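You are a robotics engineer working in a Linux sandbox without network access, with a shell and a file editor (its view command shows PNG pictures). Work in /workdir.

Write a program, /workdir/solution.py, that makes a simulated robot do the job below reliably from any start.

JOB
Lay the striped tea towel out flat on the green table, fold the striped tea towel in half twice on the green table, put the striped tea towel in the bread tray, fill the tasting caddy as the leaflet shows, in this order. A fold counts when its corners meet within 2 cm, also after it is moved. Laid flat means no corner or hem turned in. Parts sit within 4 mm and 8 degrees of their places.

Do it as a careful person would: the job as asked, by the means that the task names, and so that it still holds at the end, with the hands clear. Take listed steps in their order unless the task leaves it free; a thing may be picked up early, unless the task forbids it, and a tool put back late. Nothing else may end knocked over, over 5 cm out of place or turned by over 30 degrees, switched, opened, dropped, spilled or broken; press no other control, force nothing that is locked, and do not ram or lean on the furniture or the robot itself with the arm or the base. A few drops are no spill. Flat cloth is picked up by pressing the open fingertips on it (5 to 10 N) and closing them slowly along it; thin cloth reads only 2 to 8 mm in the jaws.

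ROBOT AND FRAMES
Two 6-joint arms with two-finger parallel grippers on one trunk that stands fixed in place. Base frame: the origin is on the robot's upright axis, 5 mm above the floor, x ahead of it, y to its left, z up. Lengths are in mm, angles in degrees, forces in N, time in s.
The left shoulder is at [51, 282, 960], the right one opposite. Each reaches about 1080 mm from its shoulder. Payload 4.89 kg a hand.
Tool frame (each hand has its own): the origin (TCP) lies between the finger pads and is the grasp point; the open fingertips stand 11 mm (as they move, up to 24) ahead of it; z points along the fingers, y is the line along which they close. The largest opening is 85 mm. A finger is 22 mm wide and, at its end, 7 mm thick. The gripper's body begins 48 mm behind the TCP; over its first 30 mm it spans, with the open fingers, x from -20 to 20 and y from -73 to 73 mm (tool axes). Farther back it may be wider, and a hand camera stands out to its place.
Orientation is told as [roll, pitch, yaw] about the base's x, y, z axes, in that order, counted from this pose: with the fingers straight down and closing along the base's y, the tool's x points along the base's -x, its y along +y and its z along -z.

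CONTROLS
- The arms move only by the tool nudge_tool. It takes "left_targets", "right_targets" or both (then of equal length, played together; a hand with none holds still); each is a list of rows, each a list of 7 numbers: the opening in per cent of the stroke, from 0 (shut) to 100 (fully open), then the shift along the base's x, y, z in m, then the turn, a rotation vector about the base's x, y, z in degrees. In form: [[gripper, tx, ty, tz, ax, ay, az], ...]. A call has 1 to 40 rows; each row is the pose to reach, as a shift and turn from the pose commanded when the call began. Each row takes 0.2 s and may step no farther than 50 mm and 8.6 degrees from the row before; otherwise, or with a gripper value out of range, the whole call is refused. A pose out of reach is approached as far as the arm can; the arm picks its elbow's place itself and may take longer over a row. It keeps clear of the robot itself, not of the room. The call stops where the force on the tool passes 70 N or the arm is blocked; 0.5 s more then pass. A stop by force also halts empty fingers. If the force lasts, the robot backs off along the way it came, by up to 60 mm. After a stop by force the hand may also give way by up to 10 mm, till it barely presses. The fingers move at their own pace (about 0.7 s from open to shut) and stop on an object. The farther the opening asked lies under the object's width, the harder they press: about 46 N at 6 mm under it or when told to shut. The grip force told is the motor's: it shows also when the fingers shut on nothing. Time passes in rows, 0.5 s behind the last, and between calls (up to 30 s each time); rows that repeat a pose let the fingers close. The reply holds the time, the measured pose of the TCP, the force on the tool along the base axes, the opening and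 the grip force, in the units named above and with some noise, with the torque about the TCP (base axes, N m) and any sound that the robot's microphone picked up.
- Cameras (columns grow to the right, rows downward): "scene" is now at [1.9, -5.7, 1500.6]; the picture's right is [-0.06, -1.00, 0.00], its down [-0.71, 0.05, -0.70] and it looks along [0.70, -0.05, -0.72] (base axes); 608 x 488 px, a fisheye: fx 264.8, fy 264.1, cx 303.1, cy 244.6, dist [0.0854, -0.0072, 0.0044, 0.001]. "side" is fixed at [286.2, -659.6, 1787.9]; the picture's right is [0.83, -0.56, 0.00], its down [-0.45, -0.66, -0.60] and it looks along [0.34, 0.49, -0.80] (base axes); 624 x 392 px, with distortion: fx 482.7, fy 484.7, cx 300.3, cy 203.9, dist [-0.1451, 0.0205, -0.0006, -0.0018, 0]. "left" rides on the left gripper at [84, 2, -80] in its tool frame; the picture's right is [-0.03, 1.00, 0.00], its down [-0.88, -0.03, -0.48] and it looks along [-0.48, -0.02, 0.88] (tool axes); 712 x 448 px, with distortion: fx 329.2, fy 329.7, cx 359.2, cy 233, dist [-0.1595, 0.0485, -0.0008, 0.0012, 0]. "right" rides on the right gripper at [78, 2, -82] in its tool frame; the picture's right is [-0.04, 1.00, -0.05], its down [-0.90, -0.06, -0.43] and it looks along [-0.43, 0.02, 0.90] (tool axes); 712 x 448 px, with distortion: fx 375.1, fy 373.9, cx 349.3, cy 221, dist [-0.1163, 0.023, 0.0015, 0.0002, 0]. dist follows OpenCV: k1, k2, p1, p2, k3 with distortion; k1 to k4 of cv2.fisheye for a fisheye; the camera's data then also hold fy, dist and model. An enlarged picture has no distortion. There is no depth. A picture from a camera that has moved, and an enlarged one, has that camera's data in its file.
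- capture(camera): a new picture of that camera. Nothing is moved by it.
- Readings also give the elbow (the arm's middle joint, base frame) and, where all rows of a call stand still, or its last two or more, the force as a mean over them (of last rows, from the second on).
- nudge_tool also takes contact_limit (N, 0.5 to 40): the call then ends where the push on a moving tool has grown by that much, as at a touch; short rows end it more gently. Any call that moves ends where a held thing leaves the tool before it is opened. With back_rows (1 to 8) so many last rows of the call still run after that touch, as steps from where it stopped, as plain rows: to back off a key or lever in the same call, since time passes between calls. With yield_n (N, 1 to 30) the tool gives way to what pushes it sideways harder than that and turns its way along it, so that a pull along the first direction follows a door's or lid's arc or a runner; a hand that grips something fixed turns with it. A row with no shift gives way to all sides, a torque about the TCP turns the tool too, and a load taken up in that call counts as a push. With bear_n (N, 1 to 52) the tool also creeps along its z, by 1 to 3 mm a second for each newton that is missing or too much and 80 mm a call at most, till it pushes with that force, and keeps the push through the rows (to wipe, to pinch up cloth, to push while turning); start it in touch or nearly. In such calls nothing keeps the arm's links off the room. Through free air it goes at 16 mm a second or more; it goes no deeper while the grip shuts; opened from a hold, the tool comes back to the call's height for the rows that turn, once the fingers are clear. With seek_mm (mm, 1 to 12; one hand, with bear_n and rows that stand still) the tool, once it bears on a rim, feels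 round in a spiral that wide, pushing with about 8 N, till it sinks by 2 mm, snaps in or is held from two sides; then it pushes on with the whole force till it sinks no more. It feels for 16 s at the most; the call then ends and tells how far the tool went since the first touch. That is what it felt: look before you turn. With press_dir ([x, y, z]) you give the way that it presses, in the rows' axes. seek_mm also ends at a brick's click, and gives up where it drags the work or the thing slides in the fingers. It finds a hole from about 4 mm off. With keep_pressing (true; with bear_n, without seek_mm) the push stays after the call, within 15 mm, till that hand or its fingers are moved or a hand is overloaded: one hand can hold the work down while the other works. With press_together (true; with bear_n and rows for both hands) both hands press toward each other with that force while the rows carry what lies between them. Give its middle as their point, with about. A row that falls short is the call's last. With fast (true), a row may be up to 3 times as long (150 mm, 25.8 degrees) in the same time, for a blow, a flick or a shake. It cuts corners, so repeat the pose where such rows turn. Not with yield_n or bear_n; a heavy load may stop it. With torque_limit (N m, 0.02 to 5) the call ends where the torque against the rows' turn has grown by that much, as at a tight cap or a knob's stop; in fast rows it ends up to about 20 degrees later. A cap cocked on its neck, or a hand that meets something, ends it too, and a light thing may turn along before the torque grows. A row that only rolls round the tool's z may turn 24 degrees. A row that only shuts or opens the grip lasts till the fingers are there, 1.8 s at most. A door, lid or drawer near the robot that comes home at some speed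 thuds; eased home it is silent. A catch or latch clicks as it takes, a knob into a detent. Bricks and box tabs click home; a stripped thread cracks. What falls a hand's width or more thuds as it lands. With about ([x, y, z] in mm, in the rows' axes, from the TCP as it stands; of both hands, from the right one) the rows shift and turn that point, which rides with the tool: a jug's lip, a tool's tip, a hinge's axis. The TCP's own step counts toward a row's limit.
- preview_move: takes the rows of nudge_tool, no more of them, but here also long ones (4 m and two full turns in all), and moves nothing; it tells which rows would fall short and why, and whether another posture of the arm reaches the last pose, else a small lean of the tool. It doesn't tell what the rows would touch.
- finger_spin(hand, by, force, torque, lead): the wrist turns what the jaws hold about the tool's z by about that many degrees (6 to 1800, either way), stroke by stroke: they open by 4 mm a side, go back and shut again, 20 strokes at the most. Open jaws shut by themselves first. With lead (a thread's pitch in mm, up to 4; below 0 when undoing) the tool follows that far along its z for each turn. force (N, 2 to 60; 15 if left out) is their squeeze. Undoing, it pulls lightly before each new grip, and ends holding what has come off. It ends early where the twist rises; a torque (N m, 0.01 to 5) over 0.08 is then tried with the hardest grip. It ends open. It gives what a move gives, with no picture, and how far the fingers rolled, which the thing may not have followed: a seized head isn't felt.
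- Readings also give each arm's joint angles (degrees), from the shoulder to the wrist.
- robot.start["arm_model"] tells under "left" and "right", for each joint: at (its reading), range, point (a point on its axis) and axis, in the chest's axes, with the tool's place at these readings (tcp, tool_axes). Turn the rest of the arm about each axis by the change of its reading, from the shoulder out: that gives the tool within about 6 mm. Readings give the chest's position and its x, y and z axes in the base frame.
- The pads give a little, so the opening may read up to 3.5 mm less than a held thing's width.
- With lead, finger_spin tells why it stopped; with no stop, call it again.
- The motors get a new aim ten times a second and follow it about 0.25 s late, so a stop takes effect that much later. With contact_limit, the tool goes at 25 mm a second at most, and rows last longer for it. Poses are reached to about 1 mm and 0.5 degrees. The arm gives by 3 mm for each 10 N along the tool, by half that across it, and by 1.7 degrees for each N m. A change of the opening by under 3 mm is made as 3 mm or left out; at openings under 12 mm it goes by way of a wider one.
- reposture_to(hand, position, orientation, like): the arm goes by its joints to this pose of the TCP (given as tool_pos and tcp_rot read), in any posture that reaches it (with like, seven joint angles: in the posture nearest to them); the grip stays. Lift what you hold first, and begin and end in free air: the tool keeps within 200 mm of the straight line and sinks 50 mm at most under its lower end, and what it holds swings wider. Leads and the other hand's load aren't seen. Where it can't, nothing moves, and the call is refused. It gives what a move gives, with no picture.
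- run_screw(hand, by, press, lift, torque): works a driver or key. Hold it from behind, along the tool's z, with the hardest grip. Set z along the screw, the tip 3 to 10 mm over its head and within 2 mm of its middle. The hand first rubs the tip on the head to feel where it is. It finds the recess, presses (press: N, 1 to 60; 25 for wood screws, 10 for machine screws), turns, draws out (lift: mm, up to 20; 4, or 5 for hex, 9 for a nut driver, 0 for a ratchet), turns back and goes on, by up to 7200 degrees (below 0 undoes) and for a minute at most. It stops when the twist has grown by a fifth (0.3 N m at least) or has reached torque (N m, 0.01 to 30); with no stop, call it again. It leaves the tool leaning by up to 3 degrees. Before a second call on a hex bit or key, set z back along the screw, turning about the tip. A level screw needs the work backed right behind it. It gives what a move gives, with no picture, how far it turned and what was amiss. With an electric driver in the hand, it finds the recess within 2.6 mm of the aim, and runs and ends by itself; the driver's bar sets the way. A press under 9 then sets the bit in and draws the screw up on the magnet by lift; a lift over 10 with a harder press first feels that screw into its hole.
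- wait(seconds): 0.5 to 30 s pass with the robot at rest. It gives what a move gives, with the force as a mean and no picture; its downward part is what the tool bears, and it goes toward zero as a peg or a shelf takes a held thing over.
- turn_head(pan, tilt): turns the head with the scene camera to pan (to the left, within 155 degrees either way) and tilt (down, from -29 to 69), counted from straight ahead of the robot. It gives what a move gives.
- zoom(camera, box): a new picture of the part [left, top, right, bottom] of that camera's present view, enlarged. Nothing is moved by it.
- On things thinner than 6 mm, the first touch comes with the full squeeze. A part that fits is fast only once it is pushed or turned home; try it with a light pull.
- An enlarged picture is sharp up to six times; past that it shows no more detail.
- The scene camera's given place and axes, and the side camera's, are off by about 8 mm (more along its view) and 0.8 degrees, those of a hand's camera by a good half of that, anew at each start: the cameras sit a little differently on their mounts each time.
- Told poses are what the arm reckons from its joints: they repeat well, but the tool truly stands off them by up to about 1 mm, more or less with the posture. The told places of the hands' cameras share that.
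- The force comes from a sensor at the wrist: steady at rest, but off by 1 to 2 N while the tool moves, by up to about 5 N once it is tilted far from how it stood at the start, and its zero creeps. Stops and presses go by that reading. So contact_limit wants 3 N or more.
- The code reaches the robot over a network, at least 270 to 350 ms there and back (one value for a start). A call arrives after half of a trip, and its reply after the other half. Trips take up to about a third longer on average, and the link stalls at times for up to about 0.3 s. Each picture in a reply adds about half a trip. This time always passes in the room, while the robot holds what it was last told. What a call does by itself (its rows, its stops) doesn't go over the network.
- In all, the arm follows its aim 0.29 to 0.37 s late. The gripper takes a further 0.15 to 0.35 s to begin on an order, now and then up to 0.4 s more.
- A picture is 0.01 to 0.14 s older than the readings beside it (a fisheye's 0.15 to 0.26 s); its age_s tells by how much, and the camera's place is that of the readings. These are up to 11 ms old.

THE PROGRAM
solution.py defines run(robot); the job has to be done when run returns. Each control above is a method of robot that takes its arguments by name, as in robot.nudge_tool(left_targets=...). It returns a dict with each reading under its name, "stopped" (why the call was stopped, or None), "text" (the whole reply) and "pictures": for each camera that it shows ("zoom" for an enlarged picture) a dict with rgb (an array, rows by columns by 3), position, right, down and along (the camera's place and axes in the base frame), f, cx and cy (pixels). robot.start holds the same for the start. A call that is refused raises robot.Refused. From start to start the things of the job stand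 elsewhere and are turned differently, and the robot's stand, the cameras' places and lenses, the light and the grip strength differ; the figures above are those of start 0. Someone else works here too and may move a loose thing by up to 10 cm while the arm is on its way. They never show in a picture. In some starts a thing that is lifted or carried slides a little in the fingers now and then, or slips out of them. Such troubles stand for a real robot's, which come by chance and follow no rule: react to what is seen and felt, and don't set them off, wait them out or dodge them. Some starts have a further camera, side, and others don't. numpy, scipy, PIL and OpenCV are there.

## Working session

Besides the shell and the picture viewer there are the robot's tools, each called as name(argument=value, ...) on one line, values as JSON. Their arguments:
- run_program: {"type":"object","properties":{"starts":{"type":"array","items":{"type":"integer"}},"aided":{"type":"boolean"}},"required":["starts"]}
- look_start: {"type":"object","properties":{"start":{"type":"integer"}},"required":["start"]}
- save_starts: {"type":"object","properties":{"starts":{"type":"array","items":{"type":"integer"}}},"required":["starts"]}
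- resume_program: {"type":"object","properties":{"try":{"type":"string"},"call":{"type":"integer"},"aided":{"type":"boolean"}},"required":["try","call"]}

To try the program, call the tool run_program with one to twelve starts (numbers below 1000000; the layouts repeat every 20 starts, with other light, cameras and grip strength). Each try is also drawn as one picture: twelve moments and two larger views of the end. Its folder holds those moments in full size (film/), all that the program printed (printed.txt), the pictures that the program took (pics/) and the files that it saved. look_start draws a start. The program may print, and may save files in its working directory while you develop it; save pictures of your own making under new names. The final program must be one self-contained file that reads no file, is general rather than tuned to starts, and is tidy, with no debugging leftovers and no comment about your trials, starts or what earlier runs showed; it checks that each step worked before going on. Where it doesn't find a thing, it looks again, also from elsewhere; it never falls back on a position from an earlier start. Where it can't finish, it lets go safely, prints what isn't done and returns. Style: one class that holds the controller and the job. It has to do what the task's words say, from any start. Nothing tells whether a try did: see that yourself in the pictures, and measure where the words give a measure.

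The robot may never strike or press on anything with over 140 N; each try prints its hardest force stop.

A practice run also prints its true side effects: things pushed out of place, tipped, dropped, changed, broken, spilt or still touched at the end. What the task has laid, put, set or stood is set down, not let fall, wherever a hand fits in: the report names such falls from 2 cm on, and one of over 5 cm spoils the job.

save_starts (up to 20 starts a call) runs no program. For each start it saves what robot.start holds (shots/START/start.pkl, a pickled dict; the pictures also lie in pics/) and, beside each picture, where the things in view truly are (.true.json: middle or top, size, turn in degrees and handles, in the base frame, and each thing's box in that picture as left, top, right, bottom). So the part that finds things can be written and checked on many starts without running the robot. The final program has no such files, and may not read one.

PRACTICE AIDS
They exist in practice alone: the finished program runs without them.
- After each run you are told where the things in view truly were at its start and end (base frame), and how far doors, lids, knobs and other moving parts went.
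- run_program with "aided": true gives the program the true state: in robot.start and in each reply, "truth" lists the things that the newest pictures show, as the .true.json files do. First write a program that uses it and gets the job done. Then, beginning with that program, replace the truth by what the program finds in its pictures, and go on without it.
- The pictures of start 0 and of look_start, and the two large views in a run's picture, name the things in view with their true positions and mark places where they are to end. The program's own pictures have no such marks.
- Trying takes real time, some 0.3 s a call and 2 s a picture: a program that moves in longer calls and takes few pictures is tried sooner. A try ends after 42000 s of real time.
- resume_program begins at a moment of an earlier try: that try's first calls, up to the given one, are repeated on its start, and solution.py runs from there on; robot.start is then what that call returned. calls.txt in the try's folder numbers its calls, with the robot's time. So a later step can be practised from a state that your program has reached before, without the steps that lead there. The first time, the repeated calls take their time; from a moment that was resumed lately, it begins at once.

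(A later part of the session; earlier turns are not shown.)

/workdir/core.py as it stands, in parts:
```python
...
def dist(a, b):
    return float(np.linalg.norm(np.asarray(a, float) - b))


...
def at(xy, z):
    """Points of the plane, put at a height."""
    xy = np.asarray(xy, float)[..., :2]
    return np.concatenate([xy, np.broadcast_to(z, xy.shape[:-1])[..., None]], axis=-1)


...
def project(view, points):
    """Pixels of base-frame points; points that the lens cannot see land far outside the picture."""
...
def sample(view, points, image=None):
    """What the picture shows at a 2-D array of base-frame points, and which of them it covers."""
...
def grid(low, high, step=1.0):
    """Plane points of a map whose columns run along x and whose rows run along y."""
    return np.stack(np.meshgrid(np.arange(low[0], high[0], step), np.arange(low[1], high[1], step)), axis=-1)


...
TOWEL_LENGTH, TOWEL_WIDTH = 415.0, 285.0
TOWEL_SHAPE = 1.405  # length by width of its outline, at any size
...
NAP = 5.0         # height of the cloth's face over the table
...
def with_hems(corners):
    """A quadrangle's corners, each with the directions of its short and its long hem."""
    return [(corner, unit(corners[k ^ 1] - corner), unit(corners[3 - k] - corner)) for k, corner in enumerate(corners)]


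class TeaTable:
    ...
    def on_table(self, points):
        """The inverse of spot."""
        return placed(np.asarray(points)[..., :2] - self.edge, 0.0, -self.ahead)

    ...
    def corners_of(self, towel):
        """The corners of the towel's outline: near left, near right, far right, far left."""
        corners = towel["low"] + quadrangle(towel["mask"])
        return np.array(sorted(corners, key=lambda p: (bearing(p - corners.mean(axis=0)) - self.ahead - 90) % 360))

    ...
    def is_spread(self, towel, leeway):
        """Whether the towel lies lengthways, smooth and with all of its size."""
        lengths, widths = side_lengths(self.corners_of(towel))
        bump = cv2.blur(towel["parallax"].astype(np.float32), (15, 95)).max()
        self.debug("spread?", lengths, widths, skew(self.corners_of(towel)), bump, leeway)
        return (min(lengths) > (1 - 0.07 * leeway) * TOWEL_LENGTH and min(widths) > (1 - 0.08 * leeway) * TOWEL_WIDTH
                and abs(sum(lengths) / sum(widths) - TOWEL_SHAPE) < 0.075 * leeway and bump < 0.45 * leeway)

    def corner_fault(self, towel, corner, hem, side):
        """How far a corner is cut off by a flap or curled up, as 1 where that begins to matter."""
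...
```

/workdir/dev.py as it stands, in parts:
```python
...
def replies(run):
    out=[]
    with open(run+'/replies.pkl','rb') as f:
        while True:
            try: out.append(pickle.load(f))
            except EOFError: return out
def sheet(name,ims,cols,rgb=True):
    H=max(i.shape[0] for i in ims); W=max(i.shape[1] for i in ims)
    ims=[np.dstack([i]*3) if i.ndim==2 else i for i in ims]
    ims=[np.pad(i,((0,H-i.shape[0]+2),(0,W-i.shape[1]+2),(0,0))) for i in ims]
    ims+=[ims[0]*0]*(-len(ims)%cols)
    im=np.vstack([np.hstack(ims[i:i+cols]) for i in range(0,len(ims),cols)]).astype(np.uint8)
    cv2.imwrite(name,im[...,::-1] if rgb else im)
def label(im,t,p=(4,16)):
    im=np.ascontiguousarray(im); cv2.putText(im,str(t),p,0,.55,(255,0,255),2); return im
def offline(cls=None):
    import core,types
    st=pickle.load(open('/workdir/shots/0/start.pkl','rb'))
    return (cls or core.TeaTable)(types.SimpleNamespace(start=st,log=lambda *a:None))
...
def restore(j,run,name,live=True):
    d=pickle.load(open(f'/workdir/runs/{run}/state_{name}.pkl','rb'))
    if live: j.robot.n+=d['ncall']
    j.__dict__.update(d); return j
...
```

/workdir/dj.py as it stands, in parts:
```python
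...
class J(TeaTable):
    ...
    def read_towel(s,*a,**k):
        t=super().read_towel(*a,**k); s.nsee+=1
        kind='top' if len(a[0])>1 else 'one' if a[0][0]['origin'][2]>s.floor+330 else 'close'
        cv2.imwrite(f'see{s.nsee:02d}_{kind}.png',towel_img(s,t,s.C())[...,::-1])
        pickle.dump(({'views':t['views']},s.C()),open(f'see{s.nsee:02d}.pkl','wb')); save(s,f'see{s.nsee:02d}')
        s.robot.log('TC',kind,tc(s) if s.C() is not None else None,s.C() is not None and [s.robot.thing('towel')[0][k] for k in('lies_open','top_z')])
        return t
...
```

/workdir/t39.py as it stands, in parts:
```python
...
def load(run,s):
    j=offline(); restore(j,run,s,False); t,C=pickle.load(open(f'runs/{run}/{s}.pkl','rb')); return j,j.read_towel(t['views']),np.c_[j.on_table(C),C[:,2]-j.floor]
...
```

```bash
cd /workdir; cat sheet.py; ls runs/073_start58/see*.png | wc -l; grep "^TC\|DBG spread\|DBG hem\|DBG taut\|^>> \(sweep\|lay_out\|unfurl\|halve\|put_in\|take_tip\|take_over\|shift\|see_things\|carry\|square\)" runs/073_start58/log.txt | sed 's/\[{.*} *\]\? *=/ =/; s/\[\[\[.*=/ =/' | cut -c1-130 | head -150
```

```text
import sys,os,glob,cv2,numpy as np
# sheet.py RUN lo hi [cam] -> v/a.png
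run,lo,hi=sys.argv[1],int(sys.argv[2]),int(sys.argv[3])
cam=sys.argv[4] if len(sys.argv)>4 else ''
fs=[(int(os.path.basename(f).split('_')[0]),f) for f in glob.glob(f'runs/{run}/pics/*{cam}.png')]
fs=sorted(x for x in fs if lo<=x[0]<=hi)
if len(sys.argv)<=4:
    nums={n for n,_ in fs}
    fs=[x for x in fs if not ('right' in x[1] and x[0]-1 in nums)]
W,H=356,224
cols=5 if len(fs)>12 else 3
if cols==3: W,H=534,336
ims=[]
for n,f in fs:
    im=cv2.resize(cv2.imread(f),(W,H),interpolation=cv2.INTER_AREA)
    cv2.putText(im,os.path.basename(f)[:-4],(4,16),0,0.55,(0,255,255),2)
    ims.append(im)
while len(ims)%cols: ims.append(np.zeros((H,W,3),np.uint8))
cv2.imwrite('v/a.png',np.vstack([np.hstack(ims[i:i+cols]) for i in range(0,len(ims),cols)]))
print(len(fs))
134
>> shift_tray [] = True cpu 0.1
>> see_things [] = None cpu 4.7
>> shift_tray [] = False cpu 0.0
TC top [[322, -7, 1], [234, 30, 1], [57, -66, 1], [181, 20, 49]] [0.2, 809.0]
>> carry_part [{'kind': 'red', 'place': [697.5, -310.0], 'foot': 0.0, 'fallen': False}, [697.5, -310.0]] = True cpu 0.5
>> carry_part [{'kind': 'pot', 'place': [752.5, -332.5], 'foot': 0.0, 'fallen': False}, [752.5, -332.5]] = True cpu 0.5
>> see_things [] = None cpu 5.2
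>> shift_tray [] = False cpu 0.0
TC top [[322, -7, 1], [234, 30, 1], [57, -66, 1], [181, 20, 49]] [0.2, 809.0]
TC top [[322, -7, 1], [234, 30, 1], [57, -66, 1], [181, 20, 49]] [0.2, 809.0]
DBG spread? [[252.5, 198.4], [122.7, 172.5], 35.79, 0.75, 1.6]
>> take_overhang [{'left': -32.5}, -90.0] = True cpu 0.0
>> take_tip  = left cpu 0.1
TC one [[139, -117, 2], [126, 5, 1], [340, 76, 185], [296, 81, 4]] [0.25, 955.0]
>> take_overhang [{'right': -33.09}, 90.0] = True cpu 0.0
>> take_tip  = right cpu 0.2
DBG taut [353.68, [3.3, 1.5]]
TC taut [[74, -279, 302], [15, -217, 479], [71, 137, 467], [52, 109, 272]]
TC one [[161, -278, 27], [264, -195, 66], [352, 101, 17], [125, 103, 1]] [0.58, 865.0]
DBG hem? [464.7, 0.99, 0.0, 0.93, 2]
>> take_overhang [{'left': -161.31}, 90.0] = True cpu 0.1
>> take_tip  = left cpu 0.2
DBG taut [176.83, [1.2, 1.5]]
TC taut [[65, 32, 495], [106, -211, 437], [12, -186, 106], [90, 12, 97]]
TC one [[426, 25, 49], [413, -232, 24], [59, -213, 21], [64, 37, 8]] [0.85, 796.0]
DBG hem? [282.27, 1.0, 0.0, 0.98, 5]
>> unfurl [{'low': [486.3, -298.0], 'mask': 'arr', 'red': 'arr', 'parallax': 'arr', 'views': ['view', 'view'], 'tips': [{'point': 
TC top [[458, 31, 1], [412, -231, 25], [59, -213, 21], [64, 37, 8]] [0.87, 776.0]
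DBG spread? [[424.1, 463.9], [288.0, 315.5], -1.41, 0.56, 1.6]
TC top [[434, 44, 1], [392, -219, 25], [34, -212, 22], [38, 45, 8]] [0.9, 772.0]
TC top [[434, 44, 1], [394, -217, 25], [34, -211, 22], [34, 47, 5]] [0.9, 772.0]
TC top [[434, 44, 1], [395, -216, 25], [35, -211, 22], [32, 48, 5]] [0.9, 772.0]
TC top [[434, 44, 1], [394, -216, 25], [35, -211, 22], [31, 48, 5]] [0.9, 772.0]
>> square [{'low': [486.3, -298.0], 'mask': 'arr', 'red': 'arr', 'parallax': 'arr', 'views': ['view', 'view'], 'tips': [{'point': 
>> sweep [[1034.0, -120.9], [-0.0, 1.0], [-1.0, -0.0]] = None cpu 0.4
TC top [[447, 48, 1], [424, -221, 25], [63, -218, 22], [52, 38, 5]] [0.89, 772.0]
TC top [[447, 48, 1], [424, -221, 25], [63, -218, 22], [52, 38, 5]] [0.89, 772.0]
TC top [[439, 51, 1], [406, -221, 24], [43, -210, 22], [33, 47, 5]] [0.91, 771.0]
TC top [[433, 53, 1], [405, -220, 25], [42, -214, 22], [29, 43, 5]] [0.92, 772.0]
TC top [[432, 52, 1], [405, -220, 25], [40, -214, 22], [27, 44, 6]] [0.93, 772.0]
TC top [[432, 53, 1], [405, -220, 25], [40, -214, 22], [27, 44, 6]] [0.93, 772.0]
>> square [{'low': [486.3, -298.0], 'mask': 'arr', 'red': 'arr', 'parallax': 'arr', 'views': ['view', 'view'], 'tips': [{'point': 
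DBG spread? [[461.8, 457.3], [311.4, 328.5], 0.78, 0.36, 1.0]
DBG hem? [296.04, 1.0, 0.0, 1.0, 6]
>> take_overhang  = False cpu 0.0
>> lay_out [[570.7, 174.3], [579.8, -121.6]] = None cpu 0.4
TC top [[414, 49, 1], [384, -222, 25], [18, -214, 22], [6, 44, 6]] [0.93, 772.0]
DBG spread? [[465.7, 459.0], [310.8, 325.2], 0.7, 0.37, 1.6]
TC top [[429, 52, 1], [409, -221, 25], [45, -223, 22], [24, 33, 6]] [0.92, 772.0]
TC top [[429, 52, 1], [402, -220, 25], [38, -215, 22], [23, 45, 6]] [0.92, 772.0]
TC top [[429, 53, 1], [403, -219, 25], [38, -215, 22], [24, 44, 6]] [0.92, 772.0]
TC top [[429, 53, 1], [404, -220, 25], [38, -215, 22], [24, 43, 6]] [0.92, 772.0]
>> square [{'low': [486.3, -298.0], 'mask': 'arr', 'red': 'arr', 'parallax': 'arr', 'views': ['view', 'view'], 'tips': [{'point': 
>> sweep [[1035.9, -125.3], [-0.0, 1.0], [-1.0, -0.0]] = None cpu 0.4
TC top [[441, 52, 1], [407, -222, 24], [45, -209, 22], [33, 48, 6]] [0.92, 771.0]
TC top [[430, 51, 1], [408, -222, 25], [41, -216, 22], [23, 43, 6]] [0.92, 772.0]
>> square [{'low': [486.3, -298.0], 'mask': 'arr', 'red': 'arr', 'parallax': 'arr', 'views': ['view', 'view'], 'tips': [{'point': 
DBG spread? [[464.4, 458.3], [311.5, 326.5], -1.03, 0.43, 1.0]
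DBG hem? [299.27, 1.0, 0.0, 1.0, 6]
>> take_overhang  = False cpu 0.0
>> lay_out [[565.9, 174.4], [581.6, -124.4]] = None cpu 0.4
TC top [[413, 47, 1], [386, -226, 25], [19, -216, 22], [4, 44, 6]] [0.93, 772.0]
DBG spread? [[466.7, 461.1], [312.6, 325.0], -0.68, 0.43, 1.6]
TC top [[413, 47, 1], [386, -225, 25], [24, -214, 22], [7, 44, 6]] [0.91, 772.0]
>> square [{'low': [486.3, -298.0], 'mask': 'arr', 'red': 'arr', 'parallax': 'arr', 'views': ['view', 'view'], 'tips': [{'point': 
>> sweep [[1016.1, -130.9], [-0.0, 1.0], [-1.0, -0.0]] = None cpu 0.4
TC top [[414, 47, 1], [389, -227, 25], [24, -214, 22], [8, 44, 6]] [0.92, 772.0]
TC top [[415, 47, 1], [388, -226, 25], [25, -213, 22], [9, 45, 6]] [0.92, 772.0]
>> square [{'low': [486.3, -298.0], 'mask': 'arr', 'red': 'arr', 'parallax': 'arr', 'views': ['view', 'view'], 'tips': [{'point': 
DBG spread? [[463.2, 443.0], [318.0, 326.5], -1.71, 0.46, 1.0]
DBG hem? [301.86, 1.0, 0.0, 0.99, 6]
>> take_overhang  = False cpu 0.0
>> lay_out [[550.0, 176.4], [572.9, -124.6]] = None cpu 0.4
TC top [[410, 45, 1], [383, -227, 25], [14, -218, 22], [3, 45, 6]] [0.93, 772.0]
DBG spread? [[464.7, 460.7], [317.2, 323.9], -0.46, 0.42, 1.6]
TC top [[412, 46, 1], [384, -227, 25], [22, -214, 22], [7, 45, 6]] [0.92, 772.0]
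>> square [{'low': [486.3, -298.0], 'mask': 'arr', 'red': 'arr', 'parallax': 'arr', 'views': ['view', 'view'], 'tips': [{'point': 
>> sweep [[1012.5, -133.6], [-0.0, 1.0], [-1.0, -0.0]] = None cpu 0.4
TC top [[415, 44, 1], [388, -228, 25], [21, -215, 22], [9, 46, 6]] [0.91, 772.0]
TC top [[416, 44, 1], [387, -227, 25], [26, -215, 22], [11, 45, 6]] [0.91, 772.0]
>> square [{'low': [486.3, -298.0], 'mask': 'arr', 'red': 'arr', 'parallax': 'arr', 'views': ['view', 'view'], 'tips': [{'point': 
DBG spread? [[460.6, 445.5], [318.7, 325.7], -1.66, 0.48, 1.1]
DBG hem? [301.27, 1.0, 0.0, 0.99, 6]
>> take_overhang  = False cpu 0.0
>> lay_out [[551.3, 175.5], [570.6, -125.1]] = None cpu 0.4
TC top [[415, 43, 1], [384, -227, 26], [17, -217, 22], [6, 45, 6]] [0.93, 773.0]
DBG spread? [[463.7, 459.0], [317.3, 323.7], -0.81, 0.45, 1.6]
TC top [[415, 43, 1], [385, -227, 25], [24, -215, 22], [9, 45, 6]] [0.91, 772.0]
>> square [{'low': [486.3, -298.0], 'mask': 'arr', 'red': 'arr', 'parallax': 'arr', 'views': ['view', 'view'], 'tips': [{'point': 
>> sweep [[1015.3, -133.6], [-0.0, 1.0], [-1.0, -0.0]] = None cpu 0.4
TC top [[416, 43, 1], [385, -228, 25], [24, -215, 22], [9, 45, 6]] [0.91, 772.0]
TC top [[416, 43, 1], [385, -228, 25], [25, -213, 22], [10, 46, 6]] [0.91, 772.0]
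>> square [{'low': [486.3, -298.0], 'mask': 'arr', 'red': 'arr', 'parallax': 'arr', 'views': ['view', 'view'], 'tips': [{'point': 
DBG spread? [[461.3, 442.2], [320.1, 325.6], -1.69, 0.47, 1.2]
DBG hem? [303.69, 1.0, 0.0, 0.99, 6]
>> take_overhang  = False cpu 0.0
>> lay_out [[551.1, 176.9], [571.7, -126.0]] = None cpu 0.4
TC top [[413, 41, 1], [382, -228, 26], [14, -218, 22], [5, 46, 6]] [0.93, 773.0]
DBG spread? [[461.8, 459.6], [316.4, 324.3], -0.88, 0.44, 1.6]
TC top [[414, 41, 1], [383, -228, 25], [22, -215, 22], [8, 45, 6]] [0.91, 772.0]
>> square [{'low': [486.3, -298.0], 'mask': 'arr', 'red': 'arr', 'parallax': 'arr', 'views': ['view', 'view'], 'tips': [{'point': 
>> sweep [[1013.2, -133.8], [-0.0, 1.0], [-1.0, -0.0]] = None cpu 0.4
TC top [[414, 42, 1], [383, -228, 25], [22, -215, 22], [8, 45, 6]] [0.91, 772.0]
TC top [[415, 42, 1], [383, -228, 25], [22, -214, 22], [8, 45, 6]] [0.91, 772.0]
>> square [{'low': [486.3, -298.0], 'mask': 'arr', 'red': 'arr', 'parallax': 'arr', 'views': ['view', 'view'], 'tips': [{'point': 
DBG spread? [[461.3, 442.0], [319.2, 325.6], -1.79, 0.47, 1.3]
DBG hem? [301.87, 1.0, 0.0, 0.99, 6]
>> take_overhang  = False cpu 0.0
>> lay_out [[549.1, 176.8], [569.5, -124.4]] = None cpu 0.4
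TC top [[413, 42, 1], [382, -228, 25], [14, -218, 22], [5, 46, 6]] [0.93, 772.0]
DBG spread? [[462.8, 460.6], [315.7, 325.0], -0.78, 0.45, 1.6]
TC top [[414, 42, 1], [383, -228, 25], [22, -216, 22], [8, 45, 6]] [0.91, 772.0]
>> square [{'low': [486.3, -298.0], 'mask': 'arr', 'red': 'arr', 'parallax': 'arr', 'views': ['view', 'view'], 'tips': [{'point': 
>> sweep [[1012.9, -134.6], [-0.0, 1.0], [-1.0, -0.0]] = None cpu 0.4
TC top [[414, 42, 1], [384, -229, 25], [22, -216, 22], [8, 45, 6]] [0.91, 772.0]
TC top [[414, 42, 1], [383, -229, 25], [21, -214, 22], [9, 45, 6]] [0.91, 772.0]
>> square [{'low': [486.3, -298.0], 'mask': 'arr', 'red': 'arr', 'parallax': 'arr', 'views': ['view', 'view'], 'tips': [{'point': 
DBG spread? [[461.6, 441.5], [319.9, 326.6], -1.81, 0.46, 1.4]
DBG hem? [301.37, 1.0, 0.0, 0.99, 6]
>> take_overhang  = False cpu 0.0
>> lay_out [[548.8, 175.4], [570.3, -125.2]] = None cpu 0.4
TC top [[412, 41, 1], [382, -229, 26], [13, -218, 22], [5, 46, 6]] [0.93, 773.0]
DBG spread? [[460.8, 460.0], [315.6, 324.5], -0.92, 0.45, 1.6]
TC top [[414, 41, 1], [382, -228, 25], [21, -216, 22], [8, 45, 6]] [0.91, 772.0]
>> square [{'low': [486.3, -298.0], 'mask': 'arr', 'red': 'arr', 'parallax': 'arr', 'views': ['view', 'view'], 'tips': [{'point': 
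>> sweep [[1011.9, -134.6], [-0.0, 1.0], [-1.0, -0.0]] = None cpu 0.4
TC top [[414, 41, 1], [383, -230, 25], [21, -216, 22], [8, 45, 6]] [0.91, 772.0]
TC top [[414, 41, 1], [383, -230, 25], [21, -214, 22], [9, 45, 6]] [0.91, 772.0]
>> square [{'low': [486.3, -298.0], 'mask': 'arr', 'red': 'arr', 'parallax': 'arr', 'views': ['view', 'view'], 'tips': [{'point': 
DBG spread? [[461.8, 442.0], [319.2, 325.6], -1.71, 0.47, 1.5]
DBG hem? [301.06, 1.0, 0.0, 0.98, 6]
>> take_overhang  = False cpu 0.0
>> lay_out [[548.6, 175.6], [569.3, -124.8]] = None cpu 0.4
TC top [[413, 41, 1], [382, -229, 25], [14, -217, 22], [5, 46, 6]] [0.93, 772.0]
DBG spread? [[462.0, 459.7], [313.7, 326.7], -0.87, 0.45, 1.6]
TC top [[414, 41, 1], [382, -229, 25], [21, -216, 22], [8, 45, 6]] [0.91, 772.0]
>> square [{'low': [486.3, -298.0], 'mask': 'arr', 'red': 'arr', 'parallax': 'arr', 'views': ['view', 'view'], 'tips': [{'point': 
>> sweep [[1012.1, -136.0], [-0.0, 1.0], [-1.0, -0.0]] = None cpu 0.4
TC top [[414, 41, 1], [383, -230, 25], [21, -216, 22], [8, 45, 6]] [0.91, 772.0]
TC top [[414, 41, 1], [383, -230, 25], [21, -214, 22], [9, 45, 6]] [0.91, 772.0]
>> square [{'low': [486.3, -298.0], 'mask': 'arr', 'red': 'arr', 'parallax': 'arr', 'views': ['view', 'view'], 'tips': [{'point': 
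DBG spread? [[464.7, 434.4], [319.8, 325.6], -2.49, 0.47, 1.6]
DBG hem? [301.61, 1.0, 0.0, 0.99, 6]
>> take_overhang  = False cpu 0.0
>> lay_out [[546.0, 174.6], [575.6, -125.5]] = None cpu 0.4
TC top [[410, 39, 1], [378, -229, 26], [9, -219, 22], [3, 45, 6]] [0.92, 773.0]
DBG spread? [[460.6, 462.0], [317.7, 322.0], -0.68, 0.44, 1.6]
TC top [[411, 39, 1], [379, -230, 25], [18, -217, 22], [6, 44, 6]] [0.92, 772.0]
>> square [{'low': [486.3, -298.0], 'mask': 'arr', 'red': 'arr', 'parallax': 'arr', 'views': ['view', 'view'], 'tips': [{'point': 
>> sweep [[562.4, -137.9], [-0.1, 1.0], [1.0, 0.0]] = None cpu 0.3
```

```bash
cd /workdir && python3 sheet.py 073_start58 0 36
```

```text
13
```

View /workdir/v/a.png

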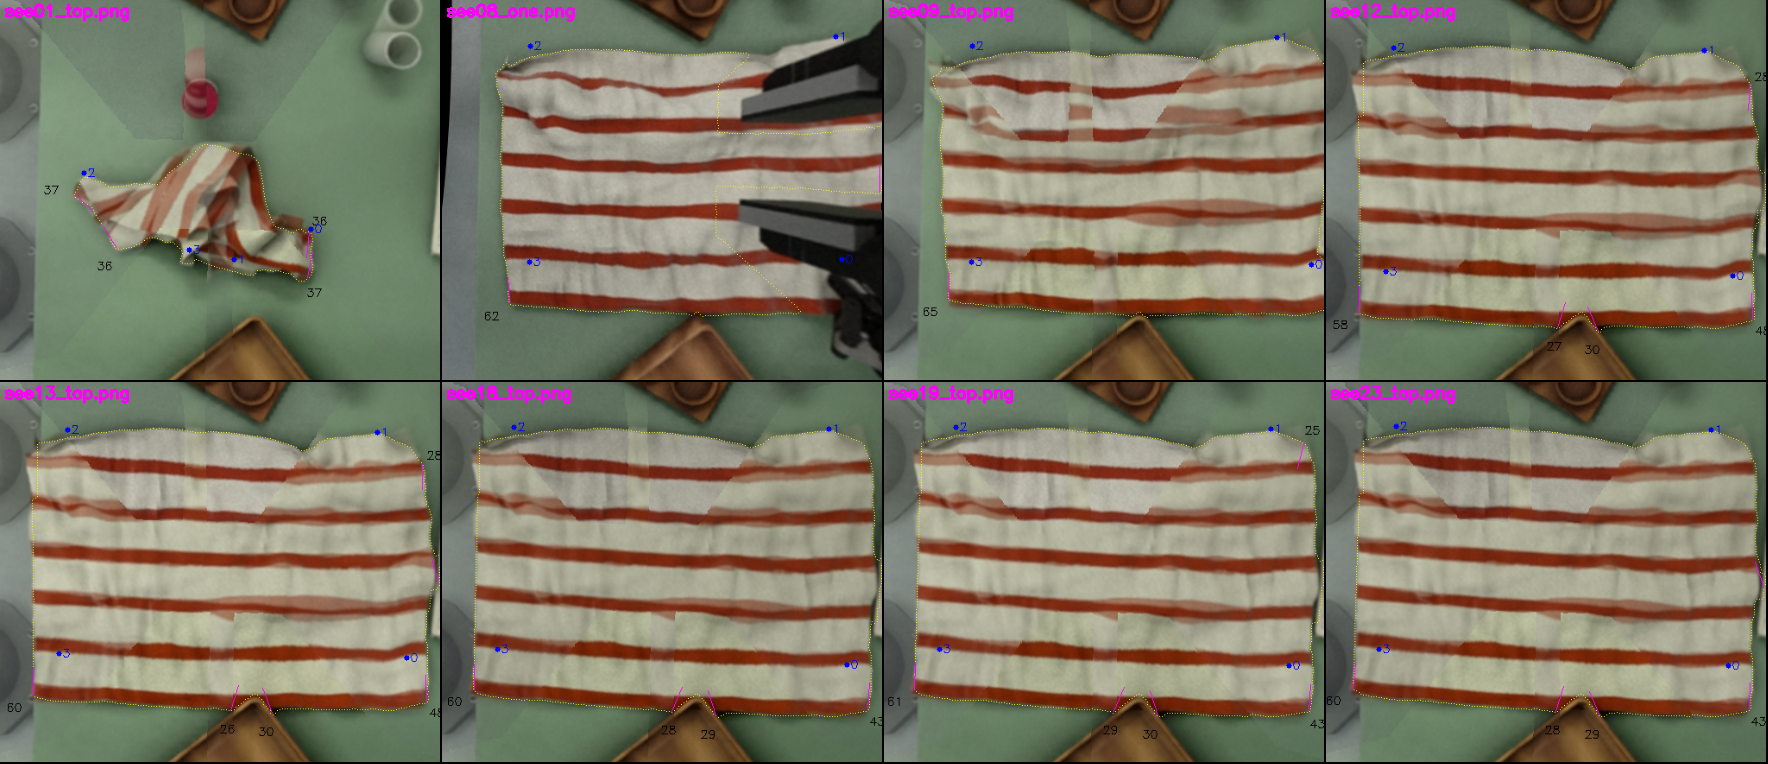

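```bash
cd /workdir; python3 - <<'EOF'
from dj import *
fs=sorted(glob.glob('runs/073_start58/see??_*.png'))
fs=[fs[i] for i in (0,7,8,11,12,17,18,22)]
sheet('v/a.png',[label(cv2.resize(cv2.imread(f),(440,380)),os.path.basename(f)) for f in fs],4,False)
for run in sorted(glob.glob('runs/073*')):
    j=offline(); restore(j,run[5:],'see01',False)
    with np.printoptions(precision=2,suppress=True): print(run,round(j.floor,1),j.mount['left'],j.mount['right'],round(j.breadth),round(j.bed),round(j.bed_depth),round(j.scale,3))
EOF
grep "nudge\|DBG edge" runs/073_start58/log.txt | sed -n 8,22p | cut -c1-200
```

```text
runs/073_start103 731.2 [-1.24 -0.96 -8.09  0.16  0.22 -0.21] [ 1.17 -1.44 -4.88  0.06 -0.1  -0.31] 909 -8 460 1.025
runs/073_start104 739.9 [-0.99  1.29  0.26 -0.16  0.42 -0.38] [ 1.36 -5.6  -2.55  0.    0.03  0.05] 896 -36 402 1.088
runs/073_start105 742.3 [3.02 2.33 1.51 0.34 0.48 0.02] [ 2.98 -2.34  3.6   0.4   0.08  0.18] 897 -64 432 0.938
runs/073_start106 737.2 [-0.14 -3.34  7.36 -0.08 -0.45  0.58] [ 4.15 -1.61 -3.72 -0.19 -0.34  0.04] 896 -7 436 0.947
runs/073_start107 730.9 [ 0.17  1.41  5.27 -0.12 -0.45 -0.22] [-0.22 -2.    7.42  0.58 -0.07  0.04] 897 -51 411 0.962
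runs/073_start108 733.9 [-4.06  1.83 -1.78 -0.17 -0.09 -0.01] [-2.43 -4.08 12.12  0.09 -0.06  0.16] 898 -2 458 1.074
runs/073_start109 743.8 [ 3.04  3.25  4.83 -0.53 -0.05  0.42] [ 2.73 -4.53 11.53 -0.39 -0.31  0.24] 897 -30 478 1.037
runs/073_start110 738.7 [-2.16  1.58 -6.16 -0.18  0.06 -0.14] [ 0.28 -2.03  1.3  -0.57 -0.15  0.07] 900 -24 439 0.964
runs/073_start111 739.0 [-0.09  1.43  5.73  0.37 -0.17  0.11] [ 1.69 -6.36 -6.   -0.32  0.03  0.41] 896 -4 401 1.025
runs/073_start112 739.4 [-3.9  -4.14  3.21 -0.16  0.54 -0.17] [-3.86 -4.73 -4.74  0.12 -0.61 -0.05] 897 -1 433 1.06
runs/073_start58 747.3 [ 2.15 -1.43  1.39  0.2   0.36 -0.08] [ 4.99 -1.86  1.08 -0.51 -0.   -0.02] 903 -51 468 1.063
runs/073_start99 734.2 [-1.13  4.01 -5.68  0.5   0.26 -0.36] [-1.34 -1.77 -5.33 -0.36  0.76 -0.28] 896 -53 424 0.962
#23 nudge_tool t=50.5 real=59 L[20] [536.4, 136.7, 756.0] [0, 0, 1] F[0.0, 0.3, 0.3] g0.0 
#24 nudge_tool t=55.4 real=64 L[27] [562.8, 136.9, 756.3] [0, 0, 1] F[-0.4, 0.1, -0.2] g0.0 {'contact_limit': 4} STOP stopped in row 20 (left hand): the force on the tool changed by as much as was ask
DBG edge [True, [3.7, 169.8], [-0.4, 0.1, -0.2]]
#25 nudge_tool t=56.5 real=65 L[1] [536.4, 136.7, 756.1] [0, 0, 2] F[0.5, 0.4, -0.3] g0.0 
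#26 nudge_tool t=60.6 real=69 L[16] [479.7, 530.4, 1070.1] [0, 0, 0] F[0.0, 0.1, -0.2] g84.9 
#27 nudge_tool t=65.6 real=75 R[20] [542.9, -183.9, 755.8] [0, 0, 1] F[-0.5, 0.2, -0.1] g0.0 
#28 nudge_tool t=70.3 real=80 R[27] [570.1, -182.7, 756.1] [0, 0, 1] F[-0.5, -0.9, 0.4] g0.0 {'contact_limit': 4} STOP stopped in row 20 (right hand): the force on the tool changed by as much as was a
DBG edge [True, [3.7, -149.9], [-0.5, -0.9, 0.4]]
#29 nudge_tool t=71.6 real=81 R[1] [543.0, -183.5, 756.1] [0, 0, 1] F[0.4, 0.0, 0.1] g0.0 
#30 nudge_tool t=75.3 real=85 R[14] [479.9, -529.8, 1070.4] [0, 0, 0] F[0.5, 0.4, 0.5] g85.2 
#31 nudge_tool t=79.5 real=90 L[14] [666.8, 432.0, 780.3] [0, 0, 0] F[0.0, 0.2, -0.4] g0.0 R[14] [480.0, -529.6, 1070.2] [0, 0, 0] F[0.5, 0.4, 0.4] g85.2 
#32 nudge_tool t=81.9 real=93 L[14] [667.1, 432.0, 771.2] [0, 0, 0] F[0.0, 0.6, 0.7] g0.0 {'contact_limit': 4} STOP stopped in row 8 (left hand): the force on the tool changed by as much as was asked;
#33 nudge_tool t=85.2 real=96 L[12] [480.6, 530.8, 1069.7] [0, 0, 0] F[0.2, 0.5, -0.5] g84.9 
#34 nudge_tool t=104.2 real=148 L[13] [828.8, 407.4, 900.5] [0, 0, 1] F[0.2, 0.4, -0.5] g0.0 
#36 nudge_tool t=106.2 real=151 L[3] [828.3, 407.8, 787.3] [0, 0, 1] F[0.2, 0.3, 0.0] g0.0 
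```

View /workdir/v/a.png

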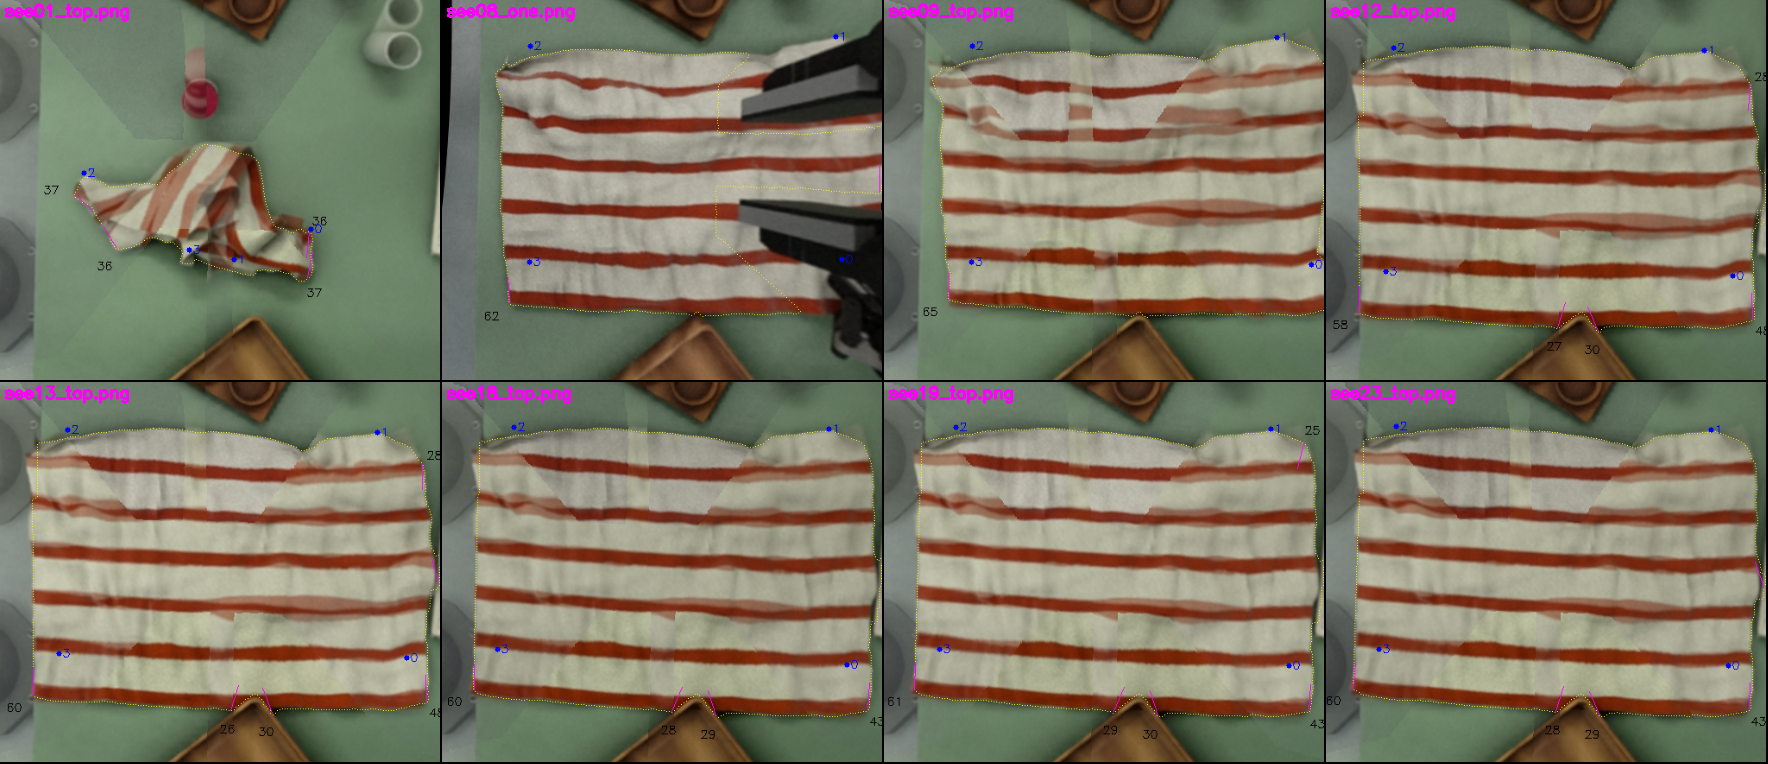

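```bash
cd /workdir && python3 - <<'EOF'
from dj import *
for run in ('073_start58','055_start58','059_start78','073_start108'):
    R=replies('runs/'+run)
    T=[t for n,k,r in R if r.get('truth') for t in r['truth'] if 'towel' in t['name']]
    best=max(T,key=lambda t:t['lies_open']); print(run,best)
j=offline(); restore(j,'073_start58','see18',False)
d,C=pickle.load(open('runs/073_start58/see18.pkl','rb'))
ims=[]
for v in d['views']:
    im=v['rgb'].copy()
    for p in project(v,C): cv2.circle(im,tuple(p.astype(int)),4,(0,0,255),-1)
    ims.append(im)
fs=sorted(glob.glob('runs/073_start58/film/*')); print(fs)
ims+= [cv2.resize(cv2.imread(f)[...,::-1],(712,448)) for f in fs if f.endswith('png')][-2:]
sheet('v/a.png',ims,2)
EOF
grep "DBG spread" runs/055_start58/log.txt runs/059_start78/log.txt | cut -c1-120 | head -20; ls runs | grep "start\(18\|38\|58\|78\|98\)$"
```

```text
073_start58 {'name': 'striped tea towel', 'centre': [802.0, 28.0, 750.0], 'corners': [[602.0, -104.0, 758.0], [996.0, -96.0, 767.0], [1008.0, 175.0, 748.0], [594.0, 158.0, 752.0]], 'top_z': 773.0, 'own_corners': [[1008.0, 175.0, 748.0], [986.0, -103.0, 773.0], [607.0, -108.0, 771.0], [594.0, 158.0, 752.0]], 'lies_open': 0.96}
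055_start58 {'name': 'striped tea towel', 'centre': [846.0, 2.0, 751.0], 'corners': [[690.0, -168.0, 754.0], [1041.0, -91.0, 748.0], [1002.0, 188.0, 749.0], [619.0, 91.0, 750.0]], 'top_z': 776.0, 'own_corners': [[1002.0, 188.0, 749.0], [1039.0, -86.0, 776.0], [690.0, -168.0, 754.0], [619.0, 91.0, 750.0]], 'lies_open': 0.88}
059_start78 {'name': 'striped tea towel', 'centre': [806.0, 34.0, 748.0], 'corners': [[600.0, -116.0, 748.0], [1005.0, -107.0, 763.0], [1008.0, 180.0, 748.0], [601.0, 177.0, 748.0]], 'top_z': 763.0, 'own_corners': [[1005.0, -107.0, 763.0], [1008.0, 180.0, 748.0], [601.0, 177.0, 748.0], [600.0, -116.0, 748.0]], 'lies_open': 0.99}
073_start108 {'name': 'striped tea towel', 'centre': [796.0, 141.0, 735.0], 'corners': [[1001.0, 12.0, 735.0], [995.0, 303.0, 735.0], [579.0, 270.0, 735.0], [601.0, -23.0, 735.0]], 'top_z': 743.0, 'own_corners': [[579.0, 270.0, 735.0], [601.0, -23.0, 735.0], [1001.0, 12.0, 735.0], [995.0, 303.0, 735.0]], 'lies_open': 0.98}
['runs/073_start58/film/00_0s.png', 'runs/073_start58/film/01_79s.png', 'runs/073_start58/film/02_157s.png', 'runs/073_start58/film/03_310s.png', 'runs/073_start58/film/04_612s.png', 'runs/073_start58/film/05_843s.png', 'runs/073_start58/film/06_1160s.png', 'runs/073_start58/film/07_1432s.png', 'runs/073_start58/film/08_1971s.png', 'runs/073_start58/film/09_2697s.png', 'runs/073_start58/film/10_2993s.png', 'runs/073_start58/film/11_3443s.png']
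runs/055_start58/log.txt:DBG spread? [[249.8, 199.3], [120.4, 172.8], 36.53, 0.74, 1.6]
runs/055_start58/log.txt:DBG spread? [[272.0, 195.5], [236.4, 194.6], -12.72, 0.59, 1.6]
runs/059_start78/log.txt:DBG spread? [[257.8, 187.7], [121.8, 187.7], 41.02, 0.78, 1.6]
runs/059_start78/log.txt:DBG spread? [[380.4, 381.6], [287.9, 288.0], -1.65, 0.31, 1.6]
runs/059_start78/log.txt:DBG spread? [[378.1, 382.7], [291.7, 287.6], 0.12, 0.3, 1.0]
runs/059_start78/log.txt:DBG spread? [[411.8, 415.6], [294.3, 279.2], 0.19, 0.3, 1.6]
runs/059_start78/log.txt:DBG spread? [[412.3, 412.1], [291.5, 286.9], 0.37, 0.31, 1.0]
runs/059_start78/log.txt:DBG spread? [[417.1, 412.7], [296.7, 293.0], -0.36, 0.3, 1.6]
runs/059_start78/log.txt:DBG spread? [[417.5, 410.3], [296.0, 294.3], 0.38, 0.31, 1.0]
runs/059_start78/log.txt:DBG spread? [[205.2, 209.2], [298.8, 295.2], 0.37, 0.32, 1.2]
030_start38
031_start38
032_start38
033_start38
034_start38
035_start38
036_start38
037_start38
038_start38
055_start58
059_start78
066_start98
072_start58
073_start58
```

View /workdir/v/a.png

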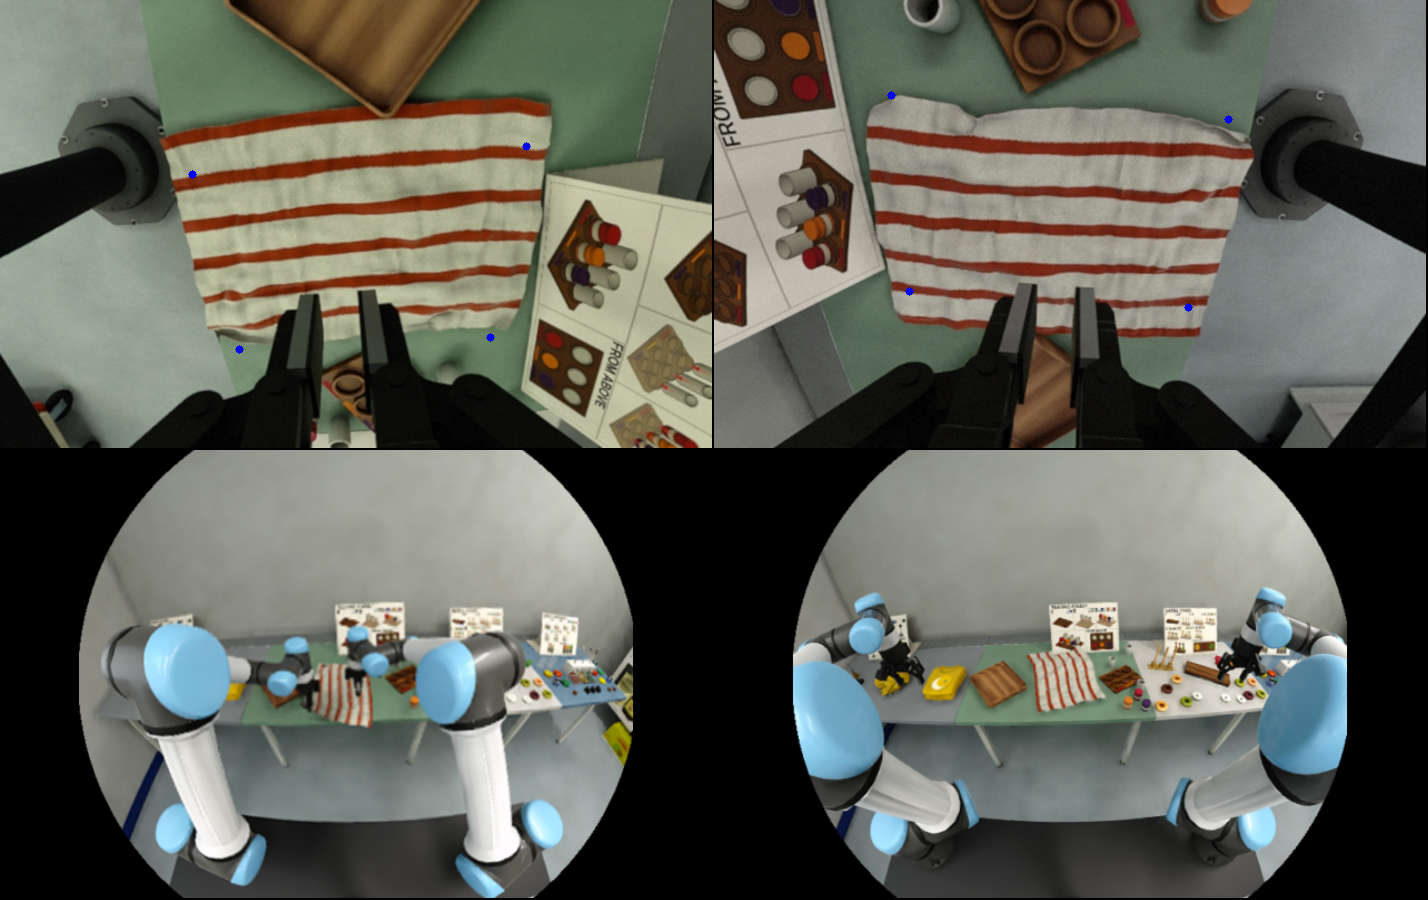

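```bash
cd /workdir; cat > t57.py <<'EOF'
from dj import *
from multiprocessing import Pool
def one(f):
    run,see=f.split('/')[1],f.split('/')[2][:-4]
    d,C=pickle.load(open(f,'rb'))
    if C is None or len(d['views'])<2: return
    D=sorted(dist(C[k],C[k-1]) for k in range(4))
    if D[0]<255 or D[2]<380 or min(dist(C[0],C[2]),dist(C[1],C[3]))<450: return
    j=offline(); restore(j,run,see,False)
    t=j.read_towel(d['views'])
    if not j.is_spread(t,1.6): return
    Q=j.corners_of(t); o=[int(np.argmin(np.linalg.norm(C[:,:2]-q,axis=1))) for q in Q]
    return run,see,Q,C[o],o,j.floor,t['mask'].sum()/(TOWEL_LENGTH**2/TOWEL_SHAPE),j.on_table(Q)
if __name__=='__main__':
    fs=sorted(f for p in('051','055','058','059','073') for f in glob.glob(f'runs/{p}_*/see*.pkl'))
    with Pool(8) as P: out=[r for r in P.map(one,fs) if r]
    pickle.dump(out,open('spread.pkl','wb')); print(len(out))
    for run in sorted({r[0] for r in out}):
        e=[np.median(np.linalg.norm(r[2]-r[3][:,:2],axis=1)) for r in out if r[0]==run]; print(run[4:],len(e),round(np.median(e),1),end=' | ')
EOF
nproc; time python3 t57.py
```

```text
2
261
start45 2 5.0 | start46 3 6.5 | start49 3 6.1 | start53 3 3.4 | start54 3 2.4 | start55 7 2.8 | start56 7 6.9 | start57 9 8.9 | start60 12 5.4 | start61 4 6.1 | start62 2 6.4 | start63 3 7.1 | start64 13 8.2 | start65 2 7.3 | start66 2 5.8 | start67 33 6.9 | start68 11 4.9 | start70 3 6.1 | start71 8 6.3 | start72 8 8.2 | start73 15 4.8 | start74 9 7.4 | start75 2 4.4 | start76 3 4.6 | start77 10 4.9 | start78 9 6.2 | start79 13 5.3 | start80 3 4.2 | start87 2 5.4 | start89 5 9.4 | start103 9 6.7 | start104 2 7.6 | start105 4 6.5 | start106 4 4.7 | start107 4 7.7 | start108 3 6.7 | start109 2 4.9 | start110 8 4.3 | start111 2 5.6 | start112 4 7.7 | start58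 4 31.9 | start99 6 3.7 | 
real	1m8.487s
user	1m59.163s
sys	0m13.951s
```

```bash
cd /workdir && cat > t58.py <<'EOF'
from dj import *
out=[r for r in pickle.load(open('spread.pkl','rb')) if '58'!=r[0][-2:]]
# last spread state before each halving
sel={}
for r in out: sel[r[0]]=r
ims=[]
for r in sorted(sel.values(),key=lambda r:-(r[3][2,2]-r[5]))[:24]:
    run,see,Q,C,o,fl,area,_=r
    j=offline(); restore(j,run,see,False); d,_=pickle.load(open(f'runs/{run}/{see}.pkl','rb'))
    t=j.read_towel(d['views']); dbg=[]; j.debug=lambda *a:dbg.append(a); j.corner_fault(t,*with_hems(Q)[2])
    P=grid(Q[2]-[70,40],Q[2]+[40,70],0.5); pair=[]
    for v in d['views']:
        im,seen=sample(v,at(P,fl+NAP)); im=np.ascontiguousarray(np.where(seen[...,None],im,im//2+[60,0,60]).astype(np.uint8))
        cv2.circle(im,tuple(((C[2,:2]-P[0,0])*2).astype(int)),3,(0,0,255),-1); pair.append(im[:218,:218])
    ims.append(label(np.hstack(pair),f'{run[9:]} c{o[2]} z{C[2,2]-fl:.0f} par{dbg[0][3]:.0f}'))
sheet('v/a.png',ims,4)
EOF
python3 t58.py
```

```text
(no output)
```

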